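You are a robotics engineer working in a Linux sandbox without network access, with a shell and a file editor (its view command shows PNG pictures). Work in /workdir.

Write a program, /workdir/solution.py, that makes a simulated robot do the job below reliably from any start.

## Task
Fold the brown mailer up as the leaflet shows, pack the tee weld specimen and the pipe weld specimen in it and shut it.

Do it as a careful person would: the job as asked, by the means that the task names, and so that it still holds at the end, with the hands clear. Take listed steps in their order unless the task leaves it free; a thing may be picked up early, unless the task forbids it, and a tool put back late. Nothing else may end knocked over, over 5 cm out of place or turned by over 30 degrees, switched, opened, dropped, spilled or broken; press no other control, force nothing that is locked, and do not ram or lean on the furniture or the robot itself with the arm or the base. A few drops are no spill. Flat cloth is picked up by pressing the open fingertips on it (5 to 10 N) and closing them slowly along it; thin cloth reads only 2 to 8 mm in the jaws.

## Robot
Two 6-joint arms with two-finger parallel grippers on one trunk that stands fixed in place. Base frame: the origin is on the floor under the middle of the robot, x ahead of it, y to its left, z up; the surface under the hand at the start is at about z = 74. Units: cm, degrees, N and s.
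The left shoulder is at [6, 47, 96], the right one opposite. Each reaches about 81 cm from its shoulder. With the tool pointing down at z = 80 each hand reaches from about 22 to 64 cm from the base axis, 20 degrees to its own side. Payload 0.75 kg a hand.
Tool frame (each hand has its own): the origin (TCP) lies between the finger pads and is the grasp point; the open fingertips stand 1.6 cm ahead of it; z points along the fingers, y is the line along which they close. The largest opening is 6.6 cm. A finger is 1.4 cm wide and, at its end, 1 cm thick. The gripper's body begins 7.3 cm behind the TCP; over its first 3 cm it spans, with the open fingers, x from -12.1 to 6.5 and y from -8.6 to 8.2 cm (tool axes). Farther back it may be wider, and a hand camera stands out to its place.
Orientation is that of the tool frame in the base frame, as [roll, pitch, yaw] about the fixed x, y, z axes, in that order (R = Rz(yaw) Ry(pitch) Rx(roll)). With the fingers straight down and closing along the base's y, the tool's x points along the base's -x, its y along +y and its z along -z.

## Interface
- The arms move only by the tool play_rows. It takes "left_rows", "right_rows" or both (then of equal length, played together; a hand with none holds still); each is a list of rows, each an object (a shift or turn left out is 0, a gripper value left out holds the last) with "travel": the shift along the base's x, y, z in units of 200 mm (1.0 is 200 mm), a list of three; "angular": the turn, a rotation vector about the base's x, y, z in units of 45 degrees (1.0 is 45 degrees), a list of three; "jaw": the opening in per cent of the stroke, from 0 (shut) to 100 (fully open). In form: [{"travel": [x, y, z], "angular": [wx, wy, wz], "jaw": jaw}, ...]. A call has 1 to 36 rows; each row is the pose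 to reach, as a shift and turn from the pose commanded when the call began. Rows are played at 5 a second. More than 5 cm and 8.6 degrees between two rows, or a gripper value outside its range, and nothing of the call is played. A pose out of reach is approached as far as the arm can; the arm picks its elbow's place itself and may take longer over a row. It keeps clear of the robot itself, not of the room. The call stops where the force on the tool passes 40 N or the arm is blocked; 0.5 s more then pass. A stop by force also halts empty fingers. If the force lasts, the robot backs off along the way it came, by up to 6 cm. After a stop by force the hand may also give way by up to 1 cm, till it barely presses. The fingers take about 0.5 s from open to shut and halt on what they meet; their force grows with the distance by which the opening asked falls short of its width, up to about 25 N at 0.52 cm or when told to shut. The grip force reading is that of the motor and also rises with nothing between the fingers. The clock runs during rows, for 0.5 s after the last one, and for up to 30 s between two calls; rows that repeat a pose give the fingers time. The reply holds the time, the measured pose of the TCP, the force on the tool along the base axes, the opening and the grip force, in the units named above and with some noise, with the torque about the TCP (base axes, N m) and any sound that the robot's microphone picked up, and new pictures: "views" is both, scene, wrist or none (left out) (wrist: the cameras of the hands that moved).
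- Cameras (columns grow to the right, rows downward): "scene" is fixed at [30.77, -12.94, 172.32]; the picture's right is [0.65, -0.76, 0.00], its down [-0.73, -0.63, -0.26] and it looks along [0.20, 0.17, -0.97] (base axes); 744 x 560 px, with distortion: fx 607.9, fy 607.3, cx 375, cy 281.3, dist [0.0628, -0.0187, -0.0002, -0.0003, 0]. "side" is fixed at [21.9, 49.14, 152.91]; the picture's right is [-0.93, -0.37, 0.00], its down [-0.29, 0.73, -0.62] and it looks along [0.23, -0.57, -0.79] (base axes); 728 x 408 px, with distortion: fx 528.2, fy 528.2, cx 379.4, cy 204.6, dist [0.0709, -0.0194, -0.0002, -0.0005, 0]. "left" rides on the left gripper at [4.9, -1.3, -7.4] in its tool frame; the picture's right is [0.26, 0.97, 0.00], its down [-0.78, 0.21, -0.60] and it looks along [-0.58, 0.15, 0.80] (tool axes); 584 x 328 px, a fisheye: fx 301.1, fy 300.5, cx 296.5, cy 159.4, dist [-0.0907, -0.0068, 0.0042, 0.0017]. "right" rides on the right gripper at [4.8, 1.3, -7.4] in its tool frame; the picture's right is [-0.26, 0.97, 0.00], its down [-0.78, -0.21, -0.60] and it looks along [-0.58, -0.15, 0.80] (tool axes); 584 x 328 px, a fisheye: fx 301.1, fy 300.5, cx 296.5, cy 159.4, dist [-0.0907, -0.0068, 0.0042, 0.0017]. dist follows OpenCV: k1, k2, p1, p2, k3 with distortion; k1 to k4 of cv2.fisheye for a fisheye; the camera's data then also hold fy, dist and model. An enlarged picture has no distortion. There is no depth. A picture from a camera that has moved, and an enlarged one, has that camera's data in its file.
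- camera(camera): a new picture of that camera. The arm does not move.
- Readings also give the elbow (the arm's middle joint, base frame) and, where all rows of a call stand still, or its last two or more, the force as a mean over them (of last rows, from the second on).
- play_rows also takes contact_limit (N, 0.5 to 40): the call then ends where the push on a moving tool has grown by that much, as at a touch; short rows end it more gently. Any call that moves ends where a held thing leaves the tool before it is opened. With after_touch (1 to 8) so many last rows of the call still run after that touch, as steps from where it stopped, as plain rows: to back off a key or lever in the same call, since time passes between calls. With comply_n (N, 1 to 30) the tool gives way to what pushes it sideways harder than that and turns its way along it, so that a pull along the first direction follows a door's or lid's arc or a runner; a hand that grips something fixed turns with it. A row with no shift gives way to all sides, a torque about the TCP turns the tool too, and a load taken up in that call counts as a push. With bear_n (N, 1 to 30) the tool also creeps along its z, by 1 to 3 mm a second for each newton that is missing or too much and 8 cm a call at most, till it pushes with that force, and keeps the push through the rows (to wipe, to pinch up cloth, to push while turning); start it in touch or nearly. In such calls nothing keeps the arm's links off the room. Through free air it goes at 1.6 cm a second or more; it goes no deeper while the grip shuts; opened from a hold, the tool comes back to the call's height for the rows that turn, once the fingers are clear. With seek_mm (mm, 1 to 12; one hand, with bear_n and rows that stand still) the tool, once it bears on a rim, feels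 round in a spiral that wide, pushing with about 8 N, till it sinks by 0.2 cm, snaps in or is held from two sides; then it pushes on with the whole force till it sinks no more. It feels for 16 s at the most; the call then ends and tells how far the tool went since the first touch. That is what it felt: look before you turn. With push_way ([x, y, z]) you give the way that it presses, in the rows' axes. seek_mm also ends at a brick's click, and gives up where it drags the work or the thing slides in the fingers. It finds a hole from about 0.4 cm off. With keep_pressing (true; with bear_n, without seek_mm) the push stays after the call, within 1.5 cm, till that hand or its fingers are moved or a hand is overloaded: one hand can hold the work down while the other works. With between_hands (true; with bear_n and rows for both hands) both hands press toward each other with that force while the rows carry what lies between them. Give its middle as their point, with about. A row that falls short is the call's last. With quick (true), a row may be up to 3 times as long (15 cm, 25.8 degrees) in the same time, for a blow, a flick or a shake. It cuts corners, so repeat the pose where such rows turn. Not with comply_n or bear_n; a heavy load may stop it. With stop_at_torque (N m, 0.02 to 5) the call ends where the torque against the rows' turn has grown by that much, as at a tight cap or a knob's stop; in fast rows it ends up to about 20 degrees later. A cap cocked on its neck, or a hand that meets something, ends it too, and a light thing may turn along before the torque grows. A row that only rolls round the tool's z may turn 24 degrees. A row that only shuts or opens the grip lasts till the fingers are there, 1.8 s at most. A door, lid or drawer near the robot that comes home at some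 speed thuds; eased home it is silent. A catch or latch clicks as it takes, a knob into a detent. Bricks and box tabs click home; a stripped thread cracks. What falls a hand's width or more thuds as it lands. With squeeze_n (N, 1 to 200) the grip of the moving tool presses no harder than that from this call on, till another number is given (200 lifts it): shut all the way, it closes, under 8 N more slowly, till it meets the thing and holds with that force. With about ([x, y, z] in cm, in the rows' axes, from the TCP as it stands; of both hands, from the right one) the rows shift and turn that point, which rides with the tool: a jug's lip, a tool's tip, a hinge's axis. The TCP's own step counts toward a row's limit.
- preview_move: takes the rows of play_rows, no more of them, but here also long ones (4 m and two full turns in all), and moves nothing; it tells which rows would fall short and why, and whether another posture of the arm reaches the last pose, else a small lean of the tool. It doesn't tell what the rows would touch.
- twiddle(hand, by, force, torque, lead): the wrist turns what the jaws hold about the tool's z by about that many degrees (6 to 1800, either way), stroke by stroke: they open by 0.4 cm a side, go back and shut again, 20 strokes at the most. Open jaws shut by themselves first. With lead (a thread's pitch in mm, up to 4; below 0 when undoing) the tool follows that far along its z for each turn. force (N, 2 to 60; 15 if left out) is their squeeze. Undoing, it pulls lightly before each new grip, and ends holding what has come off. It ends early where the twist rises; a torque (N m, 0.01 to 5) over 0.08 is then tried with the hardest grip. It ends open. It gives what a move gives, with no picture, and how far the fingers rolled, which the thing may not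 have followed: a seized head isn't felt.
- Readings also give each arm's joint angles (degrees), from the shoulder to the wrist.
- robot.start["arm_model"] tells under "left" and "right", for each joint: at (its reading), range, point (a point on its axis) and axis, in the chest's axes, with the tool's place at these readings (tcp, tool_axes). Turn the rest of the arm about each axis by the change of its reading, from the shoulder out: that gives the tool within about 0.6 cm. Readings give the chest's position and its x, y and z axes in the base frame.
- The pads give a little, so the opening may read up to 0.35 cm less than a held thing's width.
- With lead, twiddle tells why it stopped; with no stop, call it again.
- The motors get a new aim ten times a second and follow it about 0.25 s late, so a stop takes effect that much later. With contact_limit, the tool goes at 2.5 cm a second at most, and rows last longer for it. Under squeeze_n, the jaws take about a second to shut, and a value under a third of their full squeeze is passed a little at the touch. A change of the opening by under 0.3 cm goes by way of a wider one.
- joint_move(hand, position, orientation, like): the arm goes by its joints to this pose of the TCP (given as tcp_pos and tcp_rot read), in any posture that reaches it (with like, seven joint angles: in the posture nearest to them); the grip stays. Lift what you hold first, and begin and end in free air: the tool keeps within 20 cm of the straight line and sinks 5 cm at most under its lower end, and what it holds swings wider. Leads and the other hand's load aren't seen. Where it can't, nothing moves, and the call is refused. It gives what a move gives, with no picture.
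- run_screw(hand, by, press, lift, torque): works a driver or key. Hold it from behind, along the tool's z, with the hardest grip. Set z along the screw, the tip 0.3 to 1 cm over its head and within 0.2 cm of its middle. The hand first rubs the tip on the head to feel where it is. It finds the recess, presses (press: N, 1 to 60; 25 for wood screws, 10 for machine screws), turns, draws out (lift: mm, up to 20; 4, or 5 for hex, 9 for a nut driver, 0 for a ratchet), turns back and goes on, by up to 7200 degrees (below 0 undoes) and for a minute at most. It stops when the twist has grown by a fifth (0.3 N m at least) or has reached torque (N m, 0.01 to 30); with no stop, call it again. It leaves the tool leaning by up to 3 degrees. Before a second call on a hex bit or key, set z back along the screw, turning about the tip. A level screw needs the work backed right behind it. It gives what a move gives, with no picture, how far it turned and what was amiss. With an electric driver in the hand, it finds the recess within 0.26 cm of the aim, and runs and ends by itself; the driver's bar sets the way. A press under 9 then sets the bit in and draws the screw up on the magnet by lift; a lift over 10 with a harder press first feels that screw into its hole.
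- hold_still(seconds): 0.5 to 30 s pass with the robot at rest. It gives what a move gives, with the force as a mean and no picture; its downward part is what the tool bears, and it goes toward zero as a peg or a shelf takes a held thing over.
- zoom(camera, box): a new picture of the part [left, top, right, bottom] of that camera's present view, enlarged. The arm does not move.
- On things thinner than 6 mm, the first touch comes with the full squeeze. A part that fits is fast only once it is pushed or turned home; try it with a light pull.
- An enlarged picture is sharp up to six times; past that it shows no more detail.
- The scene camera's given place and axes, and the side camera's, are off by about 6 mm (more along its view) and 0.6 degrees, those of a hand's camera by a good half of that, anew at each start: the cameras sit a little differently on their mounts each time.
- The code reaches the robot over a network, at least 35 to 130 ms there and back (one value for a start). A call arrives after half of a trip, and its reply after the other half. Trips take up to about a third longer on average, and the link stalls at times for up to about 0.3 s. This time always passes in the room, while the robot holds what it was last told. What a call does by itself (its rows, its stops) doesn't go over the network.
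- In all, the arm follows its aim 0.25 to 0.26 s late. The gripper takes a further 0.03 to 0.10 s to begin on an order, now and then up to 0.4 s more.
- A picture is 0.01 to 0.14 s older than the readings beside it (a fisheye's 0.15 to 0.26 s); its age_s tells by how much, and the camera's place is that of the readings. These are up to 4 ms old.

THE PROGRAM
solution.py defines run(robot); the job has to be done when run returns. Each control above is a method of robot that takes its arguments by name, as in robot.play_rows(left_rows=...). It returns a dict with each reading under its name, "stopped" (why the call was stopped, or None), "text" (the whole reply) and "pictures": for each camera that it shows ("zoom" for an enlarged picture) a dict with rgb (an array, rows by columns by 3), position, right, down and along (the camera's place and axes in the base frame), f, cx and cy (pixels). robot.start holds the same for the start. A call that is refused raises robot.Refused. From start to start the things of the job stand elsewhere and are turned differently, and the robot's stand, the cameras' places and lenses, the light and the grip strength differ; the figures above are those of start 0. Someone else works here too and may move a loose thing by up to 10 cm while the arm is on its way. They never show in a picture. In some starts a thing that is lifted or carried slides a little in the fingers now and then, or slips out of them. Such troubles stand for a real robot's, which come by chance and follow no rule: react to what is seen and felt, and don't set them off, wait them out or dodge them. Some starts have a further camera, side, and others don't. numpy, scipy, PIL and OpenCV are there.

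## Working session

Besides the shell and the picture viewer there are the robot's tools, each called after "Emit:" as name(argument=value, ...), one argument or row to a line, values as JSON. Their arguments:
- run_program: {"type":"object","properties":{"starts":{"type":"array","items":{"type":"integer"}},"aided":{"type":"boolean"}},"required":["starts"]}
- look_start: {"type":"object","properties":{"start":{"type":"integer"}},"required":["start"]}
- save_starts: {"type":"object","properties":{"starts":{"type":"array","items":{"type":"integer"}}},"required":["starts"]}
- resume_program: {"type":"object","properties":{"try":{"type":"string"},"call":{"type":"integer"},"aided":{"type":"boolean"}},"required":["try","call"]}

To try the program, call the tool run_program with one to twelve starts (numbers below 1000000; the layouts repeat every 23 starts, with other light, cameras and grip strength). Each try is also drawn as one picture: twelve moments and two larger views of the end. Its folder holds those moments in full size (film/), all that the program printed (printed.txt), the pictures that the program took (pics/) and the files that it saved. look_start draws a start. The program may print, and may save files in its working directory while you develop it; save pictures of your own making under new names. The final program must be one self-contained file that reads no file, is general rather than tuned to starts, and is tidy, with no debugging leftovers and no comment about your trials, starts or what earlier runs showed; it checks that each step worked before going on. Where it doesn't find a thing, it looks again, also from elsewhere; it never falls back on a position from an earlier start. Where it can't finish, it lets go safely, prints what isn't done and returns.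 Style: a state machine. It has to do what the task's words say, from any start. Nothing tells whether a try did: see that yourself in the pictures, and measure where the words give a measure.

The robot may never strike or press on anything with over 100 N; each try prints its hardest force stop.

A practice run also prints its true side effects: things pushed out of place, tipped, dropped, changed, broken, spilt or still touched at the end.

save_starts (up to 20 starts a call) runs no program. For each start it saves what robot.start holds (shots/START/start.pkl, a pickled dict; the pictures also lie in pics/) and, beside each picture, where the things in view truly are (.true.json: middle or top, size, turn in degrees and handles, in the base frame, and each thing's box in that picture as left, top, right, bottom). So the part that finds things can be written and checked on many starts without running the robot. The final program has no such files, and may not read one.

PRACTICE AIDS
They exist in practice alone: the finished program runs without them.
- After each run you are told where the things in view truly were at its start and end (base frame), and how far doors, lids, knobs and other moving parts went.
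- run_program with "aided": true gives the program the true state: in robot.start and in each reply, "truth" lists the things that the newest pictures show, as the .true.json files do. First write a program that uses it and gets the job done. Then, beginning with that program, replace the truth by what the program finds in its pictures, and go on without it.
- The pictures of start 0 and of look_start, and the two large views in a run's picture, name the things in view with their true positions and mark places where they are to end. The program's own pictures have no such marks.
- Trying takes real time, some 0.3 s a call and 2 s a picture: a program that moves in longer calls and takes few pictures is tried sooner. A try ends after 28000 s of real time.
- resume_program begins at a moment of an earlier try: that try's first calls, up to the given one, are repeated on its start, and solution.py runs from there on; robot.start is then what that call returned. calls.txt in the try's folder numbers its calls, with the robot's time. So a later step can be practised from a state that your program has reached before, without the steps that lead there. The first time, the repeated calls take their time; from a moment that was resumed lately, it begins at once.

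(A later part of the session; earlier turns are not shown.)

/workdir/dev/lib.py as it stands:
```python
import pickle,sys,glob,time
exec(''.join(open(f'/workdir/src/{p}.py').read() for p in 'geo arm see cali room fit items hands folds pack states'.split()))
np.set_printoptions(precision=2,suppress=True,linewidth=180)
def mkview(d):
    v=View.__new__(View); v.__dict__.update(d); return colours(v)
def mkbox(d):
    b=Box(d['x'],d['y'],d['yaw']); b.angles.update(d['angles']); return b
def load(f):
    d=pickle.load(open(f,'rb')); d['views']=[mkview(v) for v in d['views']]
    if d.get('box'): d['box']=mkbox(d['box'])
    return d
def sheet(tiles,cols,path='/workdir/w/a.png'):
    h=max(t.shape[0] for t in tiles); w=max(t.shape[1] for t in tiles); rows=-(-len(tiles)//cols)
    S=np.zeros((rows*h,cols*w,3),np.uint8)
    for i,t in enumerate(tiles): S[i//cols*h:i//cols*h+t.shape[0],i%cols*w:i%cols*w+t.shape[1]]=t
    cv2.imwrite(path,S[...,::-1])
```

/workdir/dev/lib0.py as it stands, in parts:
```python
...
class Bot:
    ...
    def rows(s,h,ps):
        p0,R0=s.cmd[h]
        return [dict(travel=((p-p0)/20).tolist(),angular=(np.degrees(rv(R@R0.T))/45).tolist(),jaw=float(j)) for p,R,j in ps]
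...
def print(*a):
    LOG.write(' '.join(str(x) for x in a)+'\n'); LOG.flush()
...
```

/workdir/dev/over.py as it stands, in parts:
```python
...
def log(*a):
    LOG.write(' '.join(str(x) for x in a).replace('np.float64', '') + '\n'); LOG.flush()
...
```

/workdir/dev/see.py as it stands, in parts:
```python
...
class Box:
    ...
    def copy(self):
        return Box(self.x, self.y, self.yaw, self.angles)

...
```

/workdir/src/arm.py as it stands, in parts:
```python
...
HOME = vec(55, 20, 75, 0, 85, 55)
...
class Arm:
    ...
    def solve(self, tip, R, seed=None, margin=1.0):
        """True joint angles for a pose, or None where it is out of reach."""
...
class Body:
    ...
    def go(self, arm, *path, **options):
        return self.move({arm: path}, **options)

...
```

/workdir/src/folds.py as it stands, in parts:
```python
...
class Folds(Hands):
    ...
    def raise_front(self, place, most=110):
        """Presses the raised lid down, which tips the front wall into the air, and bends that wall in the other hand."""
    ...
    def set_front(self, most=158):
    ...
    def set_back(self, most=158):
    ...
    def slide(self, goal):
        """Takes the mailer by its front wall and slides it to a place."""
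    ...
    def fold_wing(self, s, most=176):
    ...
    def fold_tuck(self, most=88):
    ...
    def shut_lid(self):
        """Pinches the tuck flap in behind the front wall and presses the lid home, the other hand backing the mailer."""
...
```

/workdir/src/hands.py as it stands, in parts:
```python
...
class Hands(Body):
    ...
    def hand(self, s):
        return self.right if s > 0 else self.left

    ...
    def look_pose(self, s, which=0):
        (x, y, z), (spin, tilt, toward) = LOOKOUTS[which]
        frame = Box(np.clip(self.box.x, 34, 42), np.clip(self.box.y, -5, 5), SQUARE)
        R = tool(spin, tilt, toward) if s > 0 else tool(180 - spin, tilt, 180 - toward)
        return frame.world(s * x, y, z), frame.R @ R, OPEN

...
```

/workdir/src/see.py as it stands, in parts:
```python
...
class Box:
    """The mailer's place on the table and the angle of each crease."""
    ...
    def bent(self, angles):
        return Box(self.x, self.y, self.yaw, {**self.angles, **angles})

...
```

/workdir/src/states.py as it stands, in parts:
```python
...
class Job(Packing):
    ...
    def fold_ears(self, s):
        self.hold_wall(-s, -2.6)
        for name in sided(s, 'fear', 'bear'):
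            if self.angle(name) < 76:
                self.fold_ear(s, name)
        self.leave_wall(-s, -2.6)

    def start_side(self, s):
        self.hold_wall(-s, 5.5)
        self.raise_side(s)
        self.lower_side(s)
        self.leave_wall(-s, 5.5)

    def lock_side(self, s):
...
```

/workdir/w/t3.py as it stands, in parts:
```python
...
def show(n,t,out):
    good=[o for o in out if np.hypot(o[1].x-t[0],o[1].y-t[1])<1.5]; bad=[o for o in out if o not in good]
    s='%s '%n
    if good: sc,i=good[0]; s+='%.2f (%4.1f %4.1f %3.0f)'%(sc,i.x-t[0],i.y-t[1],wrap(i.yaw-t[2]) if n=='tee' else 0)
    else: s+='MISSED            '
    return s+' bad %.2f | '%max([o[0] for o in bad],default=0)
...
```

```bash
cd /workdir; cat > dev/show.sh <<'E'
#!/bin/sh
# show.sh RUN_startN "state" lines [width] [occurrence]
awk -v a="$2" -v n="$3" -v o="${5:-1}" 'index($0,">> " a)==1{c++} c>=o&&k<n{print;k++}' /workdir/runs/$1/log.txt | sed 's/-0\. /0 /g; s/-0\.]/0]/g; s/ t[0-9]* / /; s/ 74\.[12] / /' | cut -c1-${4:-170}
E
chmod +x dev/show.sh; dev/show.sh 057_start38 "locking the right" 27; dev/show.sh 057_start31 "locking the right" 21 | tail -14
```

```text
>> locking the right side #285 t590
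  hold_wall #286 l[-5.5 -5.4 7.7] e[0 -0.1 0.] g4.0 |
  hold_wall #288 l[-5.4 -5.3 3.2] e[0.1 0. 0.1] g0.6 | box(38.5 -0.3 -93 0)
  hold_wall #289 l[-5.3 -5.3 3.2] e[0.2 0. 0.1] g0.3 |
  straighten_back.travel #290 r[14.4 8.1 4.5] e[0.1 -0.1 -0.2] g0.0 |
  straighten_back #291 r[7.3 7.9 3.5] e[0. -0.3 -0.1] g0.0 |
  straighten_back #292 r[7.6 6.3 4.1] e[0.3 0.4 -0.2] g0.0 F18 | back=85
  straighten_back #293 r[15.4 8.3 4.6] e[0.1 0.1 0] g0.0 | back=81
  raise_side.travel #294 r[24.1 -1.9 1.6] e[-0.1 0.1 0.1] g0.0 |
  raise_side #295 l[-6. -5.2 3.8] e[0.1 0.1 0.] g0.3 | box(38.6 -0.1 75.7 -93 10)
  raise_side #296 r[20.3 -2.2 1.3] e[0.1 -0.2 0.1] g0.0 |
  raise_side #297 l[-5.4 -5.2 3.3] e[0.1 0.1 0.1] g0.3 | box(38.7 -0.1 -91 1) back=79 outerR=10 topR=5 innerR=4
  raise_side.sweep #298 r[10.7 -1.7 10.] e[0.3 0.3 0.1] g0.0 | front=87 bearR=88 outerR=83
  roll_side #299 l[-5.5 -5.2 3.2] e[0 -0.1 0.] g0.3 | box(38.4 -0.2 -93 0) front=89
  roll_side #301 r[7.6 -2.1 2.4] e[-0.3 -0.1 0.1] g3.8 | outerR=88 topR=74 innerR=70
  roll_side #302 r[8.1 -2. 1.4] e[-0.2 0 0.2] g3.0 | bearR=89 topR=72 innerR=87
  roll_side #303 r[8.4 -2. 1.4] e[-0.1 0 0.1] g2.1 | topR=70 innerR=97
!! #304 stopped in row 3 (right hand): the held thing left the tool; the commanded pose is now the []
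  roll_side #306 r[8.8 -1.9 1.5] e[-0.2 0.1 0.] g0.9 | outerR=90 topR=64 innerR=116
  roll_side #307 r[8.8 -2. 1.5] e[-0.1 0. 0.] g0.9 | back=80
  roll_side #308 r[8.9 -2. 1.5] e[-0.1 0. 0.] g0.9 |
  roll_side #309 r[8.8 -1.8 1.1] e[-0.2 0.2 0.9] g0.9 | topR=65
  roll_side #310 r[9.3 -2.3 1.7] e[0.3 -0.3 -0.7] g0.9 | box(38.2 -0.7 74.5 -93 2)
  roll_side #311 r[9.3 -2.2 1.8] e[0.3 -0.2 -0.6] g0.9 F18 |
  roll_side #312 r[8.9 -1.9 1.1] e[0 0.1 0.4] g0.9 | box(38.6 -0.2 -92 1)
  roll_side #313 r[9.3 -2.2 2.3] e[0.3 -0.2 -0.7] g1.1 | box(38.3 -0.8 74.7 -93 4) topR=62
  roll_side #314 r[9.3 -2.1 2.3] e[0.3 -0.1 -0.6] g1.0 |
  straighten_back #350 r[15.3 7.8 4.7] e[0 0. -0.2] g0.0 |
  raise_side.travel #351 r[24.2 -1.9 1.2] e[0 0.1 -0.2] g0.0 |
  raise_side #352 l[-6.2 -5.5 3.9] e[-0.1 -0.2 0.1] g0.2 | box(38.4 -5.6 75.8 -90 10)
  raise_side #353 r[20.2 -2. 1.2] e[0. 0 0.] g0.0 |
  raise_side #354 l[-5.6 -5.4 3.4] e[-0.1 -0.1 0.2] g0.2 | box(38.6 -5.6 -89 0) outerR=9 topR=4 innerR=4
  raise_side.sweep #355 r[10.7 -1.8 9.9] e[0.2 0.2 0] g0.0 | box(38.5 -5.7 74.3 -89 2) outerR=85
  roll_side #356 l[-5.6 -5.4 3.3] e[-0.1 -0.2 0.2] g0.2 | box(38.4 -5.7 -90 0) front=89
  roll_side #358 r[8. -1.7 2.4] e[0. 0.3 0.2] g3.5 | bearR=91 outerR=90 topR=97 innerR=48
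  roll_side #359 r[8.2 -1.9 1.4] e[0 0.1 0.1] g3.0 | innerR=58
  roll_side #360 r[8.5 -1.7 1.4] e[-0.1 0.3 0.1] g2.3 | topR=85 innerR=79
  roll_side #361 r[9.1 -1.6 1.4] e[0.1 0.4 0.] g0.9 | box(38.7 -5.5 -89 0) topR=72 innerR=108
  roll_side #362 r[9.1 -1.6 1.4] e[0.1 0.4 0.] g0.9 |
  roll_side #363 r[9.1 -1.6 1.5] e[0.1 0.4 0.] g0.9 |
   sound #364 heard: click
```

```bash
cd /workdir; for s in 52 57 53; do grep -a "set_back\|LOOK.*back=[789]" runs/057_start$s/log.txt | sed -n '2,5p;8p' | cut -c1-130; done; for s in 52 57; do dev/show.sh 057_start$s "locking the right" 20 130 | grep "back=\|topR"; done; dev/show.sh 057_start38 "locking the right" 16 150 2 | tail -9;  grep -a "==" runs/057_start5[237]/log.txt
```

```text
  set_back.sweep #234 t412 r[6.5 -3.7 14.1] e[0.3 0.5 -0.] g0.0 | box(37.3 0.4 74.5 -91 1) lid=6
  set_back #235 t417 r[6.4 3.4 4.5] e[0.2 0.3 0.2] g0.0 | box(37.2 0.4 74.2 -91 0) lid=1 back=113
  set_back.sweep #236 t418 r[6.3 1.9 3.3] e[0.1 0.7 0.8] g0.0 | back=136
  set_back.sweep #238 t433 r[6.3 6.4 4.4] e[0.1 0.1 -0.2] g0.0 | back=85
LOOK #245 q[0.71] (37.2 -0.0 -91) back=81 | err
  set_back.sweep #223 t407 r[6.5 -3.8 14.] e[0.3 0.5 -0.1] g0.0 | box(37.8 0.1 74.8 -89 2) lid=6
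  set_back #224 t412 r[6.4 3.4 4.5] e[0.2 0.3 0.2] g0.0 | box(37.8 0.1 74.1 -89 0) back=119 lid=1
  set_back.sweep #225 t413 r[6.4 2.1 3.3] e[0.2 0.9 0.9] g0.0 | bearL=-2 bearR=-2 back=138
  set_back.sweep #227 t428 r[6.4 6.3 4.5] e[0.2 -0. -0.2] g0.0 | back=88
LOOK #234 q[0.71] (37.7 0.1 -89) back=83 | err back-5
  set_back.sweep #232 t416 r[6.6 -3.7 14.1] e[0.4 0.6 -0.1] g0.0 | box(36.6 0.0 74.4 -92 1) lid=6
  set_back #233 t420 r[6.4 3.6 4.5] e[0.2 0.5 0.2] g0.0 | back=101 lid=0
  set_back.sweep #234 t421 r[6.4 1.9 3.1] e[0.2 0.7 0.6] g0.0 | box(36.3 0.0 74.2 -93 0) back=129
  set_back.sweep #236 t436 r[6.3 6.3 4.4] e[0.1 0. -0.2] g0.0 | box(36.0 -0.1 74.2 -94 0) back=80
LOOK #243 q[0.6] (35.6 -0.2 -94) back=77 | err
  straighten_back #310 r[7.4 6.3 4.1] e[0.1 0.4 -0.2] g0.0 | back=85 front=87
  straighten_back #311 r[15.3 8.1 4.7] e[0 0. 0.] g0.0 | back=81
  raise_side #315 l[-5.4 -5.1 3.3] e[0.1 0.2 0.1] g0.2 | box(38.2 0.5 -92 0) innerR=4 topR=5 outerR=10 back=80
  roll_side #319 r[7.8 -1.9 2.5] e[-0.1 0.1 0.2] g3.7 | innerR=79 topR=66 outerR=90
  roll_side #320 r[8. -1.9 1.3] e[-0.2 0.1 0.1] g3.0 | innerR=84 topR=74
  roll_side #324 r[9. -1.9 1.3] e[0.1 0.1 -0.1] g0.9 | bearR=90 innerR=112 topR=67
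  straighten_back #299 r[7.6 6.2 4.1] e[0.3 0.2 -0.2] g0.0 F18 | back=86 front=88
  straighten_back #300 r[15.5 8.2 4.5] e[0.2 0.1 -0.2] g0.0 F19 | back=83
  raise_side #304 l[-5.4 -5.4 3.1] e[0.1 -0.1 0] g0.3 | box(38.9 0.2 -89 0) innerR=4 topR=4 outerR=9 back=82
  roll_side #308 r[7.8 -2. 2.4] e[-0.1 0. 0.2] g3.7 | innerR=66 topR=78 outerR=90 bearR=90
  roll_side #309 r[8.1 -2. 1.4] e[-0.2 0. 0.1] g3.0 | innerR=75 topR=82
  roll_side #313 r[9. -1.8 1.4] e[0 0.2 0] g0.9 | innerR=110 topR=70
  straighten_back #332 r[15.3 8. 4.8] e[0 0. 0] g0.0 | back=80
  catch_side.travel #333 r[13.3 -1.9 10.7] e[0. 0. 0.1] g4.2 |
  catch_side #334 r[7.5 -1.5 4.9] e[-0.1 0.5 0.5] g4.8 | box(38.9 -0.3 -92 0) bearR=123 back=85 outerR=84 topR=36 innerR=77
  roll_side #335 l[-5.5 -5.2 3.1] e[0 0 -0.1] g0.3 | front=89
  roll_side #336 r[6.9 -1.5 4.5] e[-1.1 0.4 2.2] g4.5 F30 | outerL=38 bearL=86 bearR=140 wingR=4 back=91 outerR=91 topR=20 innerR=95 fearR=122
!! #337 stopped in row 3 (right hand): the force on the tool passed its limit at 40 N (the reading []
  roll_side #338 r[6.7 -1.4 4.3] e[0 0.1 0.] g4.7 | bearR=129 wingR=2 topR=27 innerR=91 fearR=90
!! trouble: stopped in row 3 (right hand): the force on the tool passed its limit at 40 N (the readings are from @ ['lock_side', 'roll_side']
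  withdraw #339 l[-7.7 -5.2 13.] e[-0.1 0.1 0.1] g2.3 | box(38.9 0.0 -92 0) front=85 bearR=124 outerR=89
runs/057_start52/log.txt:== GAVE UP it did not work in 4 tries locking the right side
runs/057_start53/log.txt:== GAVE UP it did not work in 3 tries folding the left ears
runs/057_start57/log.txt:== GAVE UP it did not work in 4 tries locking the right side
```

```bash
cd /workdir; cat > dev/reach.py <<'E'
"""reach.py [step...]: joint margins of each primitive over box poses (no robot)."""
exec(open('/workdir/dev/lib.py').read())
st=pickle.load(open('/workdir/shots/14/start.pkl','rb'))
class Rb:
    start=st
    class Refused(Exception): pass
class Dry(Job):
    def follow(self,stops,hold=0,**k):
        f=sys._getframe(1)
        while f.f_code.co_name in('move','go','sweep','travel','rise','press','<dictcomp>'): f=f.f_back
        for arm,row in stops.items():
            for tip,R,jaw,q in row:
                m=np.minimum(q-LOW,HIGH-q); m[2]=min(m[2],q[2]-20); m=m-(2,1.5,1.5,5,5,5); j=m.argmin()
                if m[j]<self.worst[0]: self.worst=(m[j],'%s:%d %s j%d=%.0f'%(f.f_code.co_name,f.f_lineno,arm.name[0],j+1,q[j]))
                self.rows.append((f.f_code.co_name,f.f_lineno,{a.name:((tip,R,jaw) if a is arm else (*a.aim,a.jaw)) for a in self.arms.values()},arm.name,dict(self.box.angles)))
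            arm.aim,arm.jaw,arm.aim_q=row[-1][:2],row[-1][2],row[-1][3]; arm.q=arm.aim_q; arm.read=arm.aim; arm.gap=arm.jaw
    def settle(self,*a,**k): pass
    def wait(self,*a,**k): pass
    def creep(self,arm,shift,rows): self.go(arm,(arm.aim[0]+shift,),speed=2)
    def look_inside(self,arm): pass
A0=dict(back=40,wingR=4); A1=dict(A0,front=60); A2=dict(A0,front=85); A3=dict(A2,back=85); A4=dict(A3,fearR=88,bearR=88); A5=dict(A4,fearL=88,bearL=88); A6=dict(A5,outerL=38)
A7=dict(A6,outerR=90,topR=90,innerR=90); A8=dict(A7,outerL=90,topL=90,innerL=90); A9=dict(A8,wingR=92,wingL=92); A10=dict(A9,tuck=46)
STEPS=dict(raise_front=(A0,lambda j:j.raise_front(j.box)),set_front=(A1,lambda j:j.set_front()),set_back=(A2,lambda j:j.set_back()),earsR=(A3,lambda j:j.fold_ears(1)),earsL=(A4,lambda j:j.fold_ears(-1)),
 startL=(A5,lambda j:j.start_side(-1)),lockR=(A6,lambda j:j.lock_side(1)),relockR=(dict(A6,outerR=52,topR=50,innerR=50),lambda j:j.lock_side(1)),lockL=(A7,lambda j:j.lock_side(-1)),wingR=(A8,lambda j:j.fold_wing(1)),wingL=(dict(A8,wingR=92),lambda j:j.fold_wing(-1)),
 tuck=(A9,lambda j:j.fold_tuck()),shut=(A10,lambda j:j.shut_lid()),slide=(A3,lambda j:j.slide(Box(37,0,-90))))
def dry(name,pose):
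    global LOW,HIGH
    j=Dry(Rb); LOW,HIGH=j.left.low.copy(),j.left.high.copy()
    for a in j.arms.values(): a.low=a.low-12; a.high=a.high+12
    j.box=Box(*pose).bent(STEPS[name][0]); j.worst=(99,''); j.rows=[]
    for s in (1,-1):
        a=j.hand(s); t,R,jaw=j.look_pose(s); a.q=a.aim_q=a.solve(t,R,HOME); a.aim=a.read=(t,R)
    try: STEPS[name][1](j)
    except Trouble as e: j.worst=(-20,str(e)[-40:])
    return j
if __name__=='__main__':
  poses=eval(os.environ.get('POSES','[(37,0,-90),(39,3,-90),(39,-3,-90),(35,3,-96),(35,-3,-84),(38,0,-96),(38,0,-84)]')) if (os:=__import__('os')) else 0
  for name in sys.argv[1:] or STEPS:
    r=[dry(name,p).worst for p in poses]; print('%-11s'%name,' '.join('%4.0f'%w[0] for w in r),'|',min(r)[1],'|',r[0][1])
E
(OMP_NUM_THREADS=1 python3 dev/reach.py raise_front set_front set_back earsR earsL startL lockR > w/o1 & OMP_NUM_THREADS=1 python3 dev/reach.py relockR lockL wingR wingL tuck shut slide > w/o2; wait); cat w/o1 w/o2
```

```text
raise_front   13   14    4   18   15    8   15 | raise_front:1381 l j2=65 | raise_front:1381 l j2=55
set_front     30   25   32   29   34   30   28 | set_front:1419 r j2=44 | set_front:1419 r j2=38
set_back       8    0    7   14    9   12   -2 | set_back:1435 r j2=71 | set_back:1440 r j2=60
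earsR          0    3    4    1   -8    4   -5 | hold_wall:1454 l j6=178 | leave_wall:1462 l j6=170
earsL          0    4    3   -8    1   -5    4 | hold_wall:1454 r j6=178 | leave_wall:1462 r j6=170
startL        -0    3    5  -13    8   -8   13 | leave_wall:1462 r j6=183 | hold_wall:1454 r j6=170
lockR         -0    2    3    8  -13   12   -8 | leave_wall:1462 l j6=183 | hold_wall:1454 l j6=170
relockR       -0    2    3    8  -13   12   -8 | leave_wall:1462 l j6=183 | hold_wall:1454 l j6=170
lockL         -0    3    5  -13    8   -8   13 | leave_wall:1462 r j6=183 | hold_wall:1454 r j6=170
wingR         18   23   15   20    5   23   11 | fold_wing:1607 l j6=165 | fold_wing:1593 l j6=152
wingL         18   15   23    5   20   11   23 | fold_wing:1607 r j6=165 | fold_wing:1593 r j6=152
tuck          12  -20   14   21   30   19    7 | right hand cannot reach [46.2  0.7 97.1] | fold_tuck:1618 r j3=33
shut           9    7    2    9   14    0   12 | shut_lid:1654 l j2=68 | shut_lid:1654 l j2=60
slide         -0   -0   -0   -0   -0   -0   -7 | hold_wall:1454 l j6=177 | hold_wall:1454 l j6=170
```

```bash
cd /workdir; wc -l src/*.py dev/*.py
```

```text
   281 src/arm.py
    66 src/cali.py
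   183 src/fit.py
   406 src/folds.py
   224 src/geo.py
   201 src/hands.py
   122 src/items.py
   144 src/pack.py
    54 src/room.py
   140 src/see.py
   153 src/states.py
   280 dev/arm.py
    17 dev/bs.py
    56 dev/cal.py
    46 dev/cal2.py
    36 dev/cal3.py
    33 dev/cal4.py
    24 dev/cal5.py
    71 dev/cali.py
    39 dev/clear.py
    23 dev/dbg.py
    97 dev/dj.py
    20 dev/e1.py
    21 dev/e2.py
    20 dev/e3.py
    25 dev/e4.py
   163 dev/fit.py
   211 dev/geo.py
    14 dev/grip.py
    21 dev/items.py
    15 dev/lay.py
    16 dev/lib.py
   109 dev/lib0.py
    13 dev/ll.py
    12 dev/mk.py
    10 dev/mk2.py
    66 dev/mock.py
    17 dev/mont.py
   171 dev/over.py
    39 dev/reach.py
    38 dev/room.py
    58 dev/search.py
   132 dev/see.py
    24 dev/t_cal.py
     9 dev/t_find.py
    35 dev/t_fit.py
    22 dev/t_fit2.py
    15 dev/t_grip.py
    16 dev/t_lag.py
     5 dev/t_look.py
   198 dev/task.py
   136 dev/task2.py
   130 dev/task3.py
   182 dev/task4.py
  4659 total
```

```bash
cd /workdir; cat src/geo.py src/arm.py
```

```text
"""Folds the brown mailer, packs the two weld specimens in it and shuts it."""
import copy
import re
from collections import Counter, namedtuple
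from contextlib import suppress
from functools import partial

import cv2
import numpy as np
from scipy.optimize import least_squares
from scipy.spatial import cKDTree
from scipy.spatial.transform import Rotation

HANDS = ('left', 'right')
TABLE = 74.0
EYE = np.eye(3)
X, Y, Z = EYE


# ---------------------------------------------------------------- geometry

def vec(*a):
    return np.array(a, float)


def unit(v):
    v = np.asarray(v, float)
    return v / np.linalg.norm(v)


def rot(axis, degrees):
    """Rotation about a unit axis."""
    x, y, z = axis
    K = np.array([[0, -z, y], [z, 0, -x], [-y, x, 0]])
    a = np.radians(degrees)
    return EYE + np.sin(a) * K + (1 - np.cos(a)) * (K @ K)


def rot_of(v):
    return Rotation.from_rotvec(v).as_matrix()


def rotvec(R):
    return Rotation.from_matrix(R).as_rotvec()


def from_euler(angles):
    return Rotation.from_euler('xyz', angles, degrees=True).as_matrix()


def sind(a):
    return np.sin(np.radians(a))


def cosd(a):
    return np.cos(np.radians(a))


def wrap(a):
    return (a + 180.0) % 360.0 - 180.0


def span(a, b, step=8):
    """Even steps from a to b, without a itself."""
    return np.linspace(a, b, 1 + max(1, int(np.ceil(abs(b - a) / step))))[1:]


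class View:
    """A picture with its camera; the pose (position, axes) may be corrected."""

    def __init__(self, picture):
        self.rgb = picture['rgb']
        self.h, self.w = self.rgb.shape[:2]
        self.position = vec(*picture['position'])
        axes = np.array([picture['right'], picture['down'], picture['along']], float).T
        u, _, vt = np.linalg.svd(axes)
        self.axes = u @ vt
        self.f = vec(picture['f'], picture.get('fy') or picture['f'])
        self.c = vec(picture['cx'], picture['cy'])
        self.fisheye = picture.get('model') == 'fisheye'
        self.dist = picture.get('dist')

    def pixels(self, d):
        """Pixels of points given in the camera's axes."""
        k = self.dist
        if self.fisheye:
            r = np.maximum(np.hypot(d[..., 0], d[..., 1]), 1e-9)
            t = np.minimum(np.arctan2(r, d[..., 2]), 1.7)
            t2 = t * t
            s = t * (1 + t2 * (k[0] + t2 * (k[1] + t2 * (k[2] + t2 * k[3])))) / r
        else:
            s = 1 / np.maximum(d[..., 2], 0.5)
            if k is not None:
                r2 = np.minimum((d[..., 0] ** 2 + d[..., 1] ** 2) * s * s, 1.5)
                s = s * (1 + r2 * (k[0] + r2 * (k[1] + r2 * k[4])))
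        return self.c + self.f * d[..., :2] * s[..., None]

    def project(self, points):
        return self.pixels((np.asarray(points, float) - self.position) @ self.axes)

    def rays(self, pixels):
        """Unit directions, in the base frame, of the rays through pixels."""
        m = (np.asarray(pixels, float) - self.c) / self.f
        rd = np.maximum(np.linalg.norm(m, axis=-1), 1e-9)
        k, r = self.dist, rd
        for _ in range(8 if k is not None else 0):
            r2 = r * r
            last = r2 * (k[2] + r2 * k[3]) if self.fisheye else r2 * k[4]
            r = rd / (1 + r2 * (k[0] + r2 * (k[1] + last)))
        t = r if self.fisheye else np.arctan(r)
        d = np.concatenate([m * (np.sin(t) / rd)[..., None], np.cos(t)[..., None]], -1)
        return d @ self.axes.T

    def on_plane(self, pixels, z):
        d = self.rays(pixels)
        return self.position + d * ((z - self.position[2]) / np.minimum(d[..., 2], -1e-3))[..., None]

    def inside(self, pixels, margin=0):
        return ((pixels[..., 0] >= margin) & (pixels[..., 0] <= self.w - 1 - margin)
                & (pixels[..., 1] >= margin) & (pixels[..., 1] <= self.h - 1 - margin))


def sample(image, pixels):
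    p = np.asarray(pixels, np.float32)
    flat = p.reshape(-1, p.shape[-2], 2) if p.ndim > 2 else p[None]
    out = cv2.remap(image, flat[..., 0], flat[..., 1], cv2.INTER_LINEAR, borderMode=cv2.BORDER_REPLICATE)
    return out.reshape(p.shape[:-1] + image.shape[2:])


# ---------------------------------------------------------------- the mailer's blank
# Box frame: origin on the table under the floor's middle, x along the floor's long side, y toward the lid.

CARD = 0.3
HALF_X, HALF_Y, WALL = 9.34, 5.14, 5.9
EAR_X, WING_X, WING = 9.0, 8.21, 4.94
SIDES = (('R', 1), ('L', -1))


def sided(s, *names):
    return [name + ('R' if s > 0 else 'L') for name in names]


def make_panels():
    """name -> (parent, hinge point, hinge axis, outline); a positive angle folds up and inward."""
    def both(half):
        return half + [(-x, y) for x, y in half[::-1]]

    def arc(cx, cy, r, a0, a1, n):
        return [(cx + r * cosd(a), cy + r * sind(a)) for a in np.linspace(a0, a1, n)]

    panels = {
        'floor': (None, (0, 5.14), -X, both([(9.34, -5.14), (9.34, 5.14)])),
        'front': ('floor', (0, -5.14), -X, [(-9.0, -5.14), (-9.0, -11.0)] + arc(0, -11.0, 1.1, 180, 0, 5)
                  + [(9.0, -11.0), (9.0, -5.14)]),
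        'back': ('floor', (0, 5.14), X, both([(9.0, 5.14), (9.0, 11.04)])),
        'lid': ('back', (0, 11.04), X, both([(8.21, 11.04), (8.21, 21.0)])),
        'tuck': ('lid', (0, 21.0), X, both([(7.74, 21.0)] + arc(5.54, 23.97, 2.2, 0, 90, 4))),
    }
    ear = [(9.0, 5.47), (13.3, 5.47), (13.72, 5.9), (13.72, 9.22), (11.25, 10.66), (9.0, 10.83)]
    wing = [(8.21, 11.33), (9.05, 11.43), (9.87, 11.78), (10.5, 12.2), (11.6, 13.25), (12.42, 14.3),
            (13.15, 15.52), (13.15, 18.48), (8.21, 20.33)]
    inner = [(15.89, -4.83), (21.6, -4.53), (21.6, -1.0), (21.9, -0.75), (21.9, 0.75), (21.6, 1.0),
             (21.6, 4.53), (15.89, 4.83)]
    for name, s in SIDES:
        def side(parent, x, outline, flip=1):
            return parent, (s * x, 0), -s * Y, [(s * a, flip * b) for a, b in outline][::s * flip]
        panels['fear' + name] = side('front', 9.0, ear, -1)
        panels['bear' + name] = side('back', 9.0, ear)
        panels['wing' + name] = side('lid', 8.21, wing)
        panels['outer' + name] = side('floor', 9.34, [(9.34, -5.28), (15.23, -5.28), (15.23, 5.28), (9.34, 5.28)])
        panels['top' + name] = side('outer' + name, 15.23, [(15.23, -4.87), (15.89, -4.87), (15.89, 4.87), (15.23, 4.87)])
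        panels['inner' + name] = side('top' + name, 15.89, inner)
    return panels


PANELS = make_panels()
NAMES = list(PANELS)
MID = CARD / 2


def placements(angles):
    """name -> (R, t) that take a panel's flat coordinates to the box frame. The floor may be tipped on its back edge."""
    out = {}
    for name, (parent, point, axis, _) in PANELS.items():
        Rp, tp = out[parent] if parent else (EYE, MID * Z)
        R = rot(axis, angles.get(name, 0.0))
        p = vec(*point, 0)
        out[name] = (Rp @ R, tp + Rp @ (p - R @ p))
    return out


def edge_points(outline, spacing):
    """Points along an outline with their outward normals."""
    points, normals = [], []
    poly = np.array(outline, float)
    for a, b in zip(poly, np.roll(poly, -1, 0)):
        length = np.linalg.norm(b - a)
        n = max(1, int(round(length / spacing)))
        d = (b - a) / length
        for f in (np.arange(n) + 0.5) / n:
            points.append([*(a + (b - a) * f), 0])
            normals.append([d[1], -d[0], 0])
    return np.array(points), np.array(normals)


def within(outline, points):
    """Which of the plane's points lie inside an outline."""
    a = np.array(outline, float)
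    b = np.roll(a, -1, 0)
    x, y = points[:, :1], points[:, 1:2]
    crosses = (a[:, 1] > y) != (b[:, 1] > y)
    at = a[:, 0] + (y - a[:, 1]) * (b[:, 0] - a[:, 0]) / np.where(b[:, 1] == a[:, 1], 1e-9, b[:, 1] - a[:, 1])
    return (crosses & (x < at)).sum(1) % 2 == 1


def flat_rim(spacing):
    """The flat blank's outer edge: points and normals."""
    parts = [edge_points(p[3], spacing) for p in PANELS.values()]
    points, normals = (np.concatenate(a) for a in zip(*parts))
    free = np.ones(len(points), bool)
    for panel in PANELS.values():
        for d in (0.1, 0.5, 0.9):
            free &= ~within(panel[3], points + d * normals)
    return points[free], normals[free]


# ---------------------------------------------------------------- arms
# A hand's pose is (tip, R): the point between the fingers' ends and the tool's axes, both as they truly are.

JOINTS = [0, 1, 3, 4, 5, 6]
HOME = vec(55, 20, 75, 0, 85, 55)
TIP = 1.6
OPEN = 6.6
DOWN = np.diag([-1.0, 1.0, -1.0])


class Trouble(Exception):
    """A step could not be carried out as planned."""


class Arm:
    """Kinematics of one arm, with the errors of its readings and of its servos."""

    def __init__(self, name, start):
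        self.name = name
        self.side = 1 if name == 'left' else -1
        model = start['arm_model'][name]
        origin, axes = vec(*start['chest position']), np.array(start['chest axes'], float).T
        self.axes = np.array([unit(axes @ model['axis'][j]) for j in JOINTS])
        self.points = np.array([origin + axes @ model['point'][j] for j in JOINTS])
        self.q0 = vec(*model['at'])[JOINTS]
        self.low, self.high = np.array(model['range'], float)[JOINTS].T
        u, _, vt = np.linalg.svd(axes @ np.array(model['tool_axes'], float).T)
        self.R0 = u @ vt
        self.tip0 = origin + axes @ model['tcp'] + TIP * self.R0[:, 2]
        self.offset = np.zeros(6)                   # true minus read joint angles
        self.mount = np.zeros(6)                    # error of the hand camera's place, tool axes
        self.way = np.zeros(6)                      # the way each joint last turned
        self.trim = np.zeros(6)                     # what the servo model leaves over, here and now
        self.jaw = OPEN
        self.take(start)
        self.order = self.read
        self.rest_here()

    def take(self, reply):
        R = from_euler(reply[self.name + '_tcp_rot'])
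        self.read = (vec(*reply[self.name + '_tcp_pos']) + TIP * R[:, 2], R)
        self.q = vec(*reply[self.name + '_joint angles'])[JOINTS]
        self.gap = reply[self.name + '_finger_gap']

    def rest_here(self):
        self.aim_q = self.q + self.offset
        self.aim = self.pose()

    def chain(self, q):
        """Tip, tool axes, and each joint's axis and a point on it."""
        R, t = EYE, np.zeros(3)
        axes, points = np.empty((6, 3)), np.empty((6, 3))
        for j in range(6):
            axes[j], points[j] = R @ self.axes[j], R @ self.points[j] + t
            R = R @ rot(self.axes[j], q[j] - self.q0[j])
            t = points[j] - R @ self.points[j]
        return R @ self.tip0 + t, R @ self.R0, axes, points

    def correction(self, q, offset):
        """The rigid move (R, t) that takes a read place of the hand to the true one."""
        p0, R0 = self.chain(q)[:2]
        p1, R1 = self.chain(q + offset)[:2]
        D = R1 @ R0.T
        return D, p1 - D @ p0

    def pose(self):
        D, t = self.correction(self.q, self.offset)
        return D @ self.read[0] + t, D @ self.read[1]

    def solve(self, tip, R, seed=None, margin=1.0):
        """True joint angles for a pose, or None where it is out of reach."""
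        q = (self.aim_q if seed is None else seed).copy()
        for _ in range(40):
            p, Rq, axes, points = self.chain(q)
            error = np.r_[tip - p, 15 * rotvec(R @ Rq.T)]
            if np.abs(error).max() < 0.003:
                if seed is HOME:
                    q[3:] = wrap(q[3:] if q[4] > 0 else q[3:] * (1, -1, 1) + (180, 0, 180))
                    return self.solve(tip, R, q, margin)
                read = q - self.offset
                ok = np.all(read > self.low + margin) and np.all(read < self.high - margin) and read[2] > 20
                return q if ok else None
            J = np.r_[np.cross(axes, p - points).T, 15 * axes.T]
            step = np.degrees(np.linalg.solve(J.T @ J + 0.05 * np.eye(6), J.T @ error))
            q += step * min(1, 20 / np.abs(step).max())
        return None

    def weight(self, q):
        """Rough torque of the arm's own weight about each joint, N m."""
        p, R, axes, points = self.chain(q)
        masses = ((0.8, (points[1] + points[2]) / 2, 1), (0.45, (points[2] + points[3]) / 2, 2),
                  (0.4, (points[3] + points[4]) / 2, 3), (0.7, p + R @ vec(-1, 0, -11.6), 5))
        torque = np.zeros(6)
        for m, centre, last in masses:
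            n = last + 1
            torque[:n] += (axes[:n] * np.cross(centre - points[:n], -0.098 * m * Z)).sum(1)
        return torque

    def order_for(self, q, way):
        """The pose to command so that the joints truly come to rest at q."""
        load = self.weight(q)
        sag = vec(0, 0.43, 0, 0, 0, 0) + vec(0, 0.09, 0.17, 0.15, 0.3, 0) * load
        friction = vec(0.1, 0.03, 0, 0.05, 0.1, 0.12) + vec(0, 0.1, 0.11, 0.2, 0.2, 0) * np.abs(load)
        return self.chain(q - self.offset - sag + friction * way + self.trim)[:2]

    def softness(self, q):
        """How readily the hand gives way upward: 1 with the arm reaching well out, less near the shoulder."""
        p, _, axes, points = self.chain(q)
        return np.clip(np.sum(np.cross(axes, p - points)[1:3, 2] ** 2) / 3000, 0.55, 1)

    def error(self):
        return self.pose()[0] - self.aim[0]

    def between(self, a, b, f):
        """The stop a share f along a leg: the tip goes straight and the wrist's joints turn evenly."""
        tip, jaw, q = (a[i] + f * (b[i] - a[i]) for i in (0, 2, 3))
        for _ in range(12):
            p, R, axes, points = self.chain(q)
            error = tip - p
            if np.abs(error).max() < 0.003:
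                return tip, R, jaw, q
            q[:3] += np.clip(np.degrees(np.linalg.solve(np.cross(axes[:3], p - points[:3]).T, error)), -10, 10)
        raise Trouble('the %s hand cannot pass %s' % (self.name, np.round(tip, 1)))


class Body:
    """Both arms and the cameras."""

    def __init__(self, robot):
        self.robot = robot
        self.reply = robot.start
        self.arms = {h: Arm(h, robot.start) for h in HANDS}
        self.left, self.right = self.arms['left'], self.arms['right']
        self.clicks = 0

    def take(self, reply):
        self.reply = reply
        self.clicks += 'click' in reply['text']
        for arm in self.arms.values():
            arm.take(reply)
        return reply

    def send(self, arm, q):
        """Sends an arm to joint angles; this also fixes the commanded pose anew."""
        arm.trim[:] = 0
        p, R = arm.order = arm.order_for(q, arm.way)
        arm.aim_q, arm.aim = q, arm.chain(q)[:2]
        self.take(self.robot.joint_move(
            hand=arm.name, position=(p - TIP * R[:, 2]).tolist(), like=np.insert(q - arm.offset, 2, 0).tolist(),
            orientation=Rotation.from_matrix(R).as_euler('xyz', degrees=True).tolist()))

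    def recover(self, arm):
        """After a stop, tells an arm to stay where it is."""
        arm.way = np.zeros(6)
        try:
            self.send(arm, arm.q + arm.offset)
        except self.robot.Refused:
            arm.order = arm.read
            arm.rest_here()

    def jump(self, arm, tip, R):
        """Goes by the joints to a pose in free air."""
        q = arm.solve(tip, R, HOME)
        if q is None:
            raise Trouble('the %s hand cannot reach its place' % arm.name)
        arm.way = np.sign(q - arm.aim_q)
        self.send(arm, q)
        if self.reply['stopped']:
            self.recover(arm)
            raise Trouble('the %s arm was stopped on its way' % arm.name)

    def plan(self, paths, speed=None):
        """The stops (tip, R, jaw, joints) along waypoints (tip, R, jaw), in which None keeps the last value.

        paths: arm -> waypoints. Without a speed it is a move through free air, on which the wrist may unwind.
        """
        keys = {}
        for arm, path in paths.items():
            keys[arm] = [(*arm.aim, arm.jaw, arm.aim_q)]
            for point in path:
                last = keys[arm][-1]
                tip, R, jaw = (old if new is None else new for new, old in zip((*point, None, None), last[:3]))
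                q = arm.solve(tip, R, last[3] if speed else HOME)
                if q is None:
                    raise Trouble('the %s hand cannot reach %s' % (arm.name, np.round(tip, 1)))
                keys[arm].append((tip, R, jaw, q))
        speed = speed or 16.0
        stops = {arm: [] for arm in keys}
        for i in range(1, max(len(k) for k in keys.values())):
            ends = {arm: [k[min(j, len(k) - 1)] for j in (i - 1, i)] for arm, k in keys.items()}
            need = 1
            for arm, (a, b) in ends.items():
                axes = [arm.chain(a[3] + f * (b[3] - a[3]))[1] for f in np.linspace(0, 1, 7)]
                turn = 6 * max(np.degrees(np.linalg.norm(rotvec(B @ A.T))) for A, B in zip(axes, axes[1:]))
                need = max(need, np.linalg.norm(b[0] - a[0]) / (speed / 5), abs(b[2] - a[2]) / (speed / 4),
                           turn / min(speed / 2, 7.0), np.abs(b[3] - a[3]).max() / 9)
            n = int(np.ceil(need - 1e-6))
            for arm, (a, b) in ends.items():
                stops[arm] += [arm.between(a, b, (k + 1) / n) for k in range(n)]
        return stops

    def move(self, paths, speed=None, hold=0, **options):
        return self.follow(self.plan(paths, speed), hold, **options)

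    def go(self, arm, *path, **options):
        return self.move({arm: path}, **options)

    def follow(self, stops, hold=0, **options):
        steps, count = {}, max(map(len, stops.values())) + hold
        for arm, row in stops.items():
            if np.linalg.norm(row[-1][0] - arm.aim[0]) > 12:
                arm.trim[:] = 0
            way, turned, steps[arm] = arm.way, arm.aim_q, []
            for tip, R, jaw, q in row + row[-1:] * (count - len(row)):
                moved = np.abs(q - turned) > 0.05
                way, turned = np.where(moved, np.sign(q - turned), way), np.where(moved, q, turned)
                steps[arm].append((arm.order_for(q, way), jaw, (tip, R), q, way))
        return self.play(steps, **options)

    def creep(self, arm, shift, rows):
        """Shifts a hand slowly and evenly, taking up the joints' friction on the way."""
        (tip, R), q0, way0 = arm.aim, arm.aim_q, arm.way
        q = arm.solve(tip + shift, R)
        if q is None:
            raise Trouble('the %s hand cannot reach %s' % (arm.name, np.round(tip + shift, 1)))
        way = np.where(np.abs(q - q0) > 0.05, np.sign(q - q0), way0)
        return self.play({arm: [(arm.order_for(q0 + f * (q - q0), way0 + f * (way - way0)), arm.jaw,
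                                 (tip + f * shift, R), q0 + f * (q - q0), way) for f in np.linspace(0, 1, rows + 1)[1:]]})

    def play(self, steps, carrying=False, **options):
        """Plays the steps. Card that slides in the fingers stops a call; that matters only when carrying."""
        count, done, slips = len(next(iter(steps.values()))), 0, 0
        while done < count:
            size = int(np.ceil((count - done) / np.ceil((count - done) / 36)))
            rows = {}
            for arm, part in steps.items():
                p0, R0 = arm.order
                rows[arm.name + '_rows'] = [
                    dict(travel=((p - TIP * R[:, 2] - p0 + TIP * R0[:, 2]) / 20).tolist(),
                         angular=(np.degrees(rotvec(R @ R0.T)) / 45).tolist(),
                         jaw=float(np.clip(100 * jaw / OPEN, 0, 100))) for (p, R), jaw, *_ in part[done:done + size]]
            reply = self.take(self.robot.play_rows(**rows, **options))
            stopped = reply['stopped']
            row = re.search(r'row (\d+)', stopped or '')
            done += min(int(row.group(1)), size) if row else size
            for arm, part in steps.items():
                arm.order, arm.jaw, arm.aim, arm.aim_q, arm.way = part[done - 1]
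            if stopped or 'out of reach' in reply['text']:
                for arm in steps:
                    self.recover(arm)
                slips += 1
                if carrying or slips > 4 or 'left the tool' not in (stopped or ''):
                    raise Trouble(stopped or 'a pose was out of reach')
                done -= 1
        return self.reply

    def settle(self, *arms, within=0.12):
        """In free air, corrects what the servos fall short of their aim."""
        self.wait()
        for _ in range(3):
            steps = {}
            for arm in arms:
                q = arm.solve(*arm.pose(), margin=-5)
                if q is None or np.linalg.norm(arm.error()) < within:
                    continue
                short = np.clip(arm.aim_q - q, -0.7, 0.7)
                short[np.abs(short) < 0.06] = 0
                arm.trim += 0.8 * short
                way = np.where(short != 0, np.sign(short), arm.way)
                steps[arm] = [(arm.order_for(arm.aim_q, way), arm.jaw, arm.aim, arm.aim_q, way)] * 3
            if not steps:
                break
            self.play(steps)

    def wait(self, seconds=0.5):
        self.take(self.robot.hold_still(seconds=seconds))

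    def picture(self, camera):
        return self.robot.camera(camera=camera)['pictures'][camera]
```

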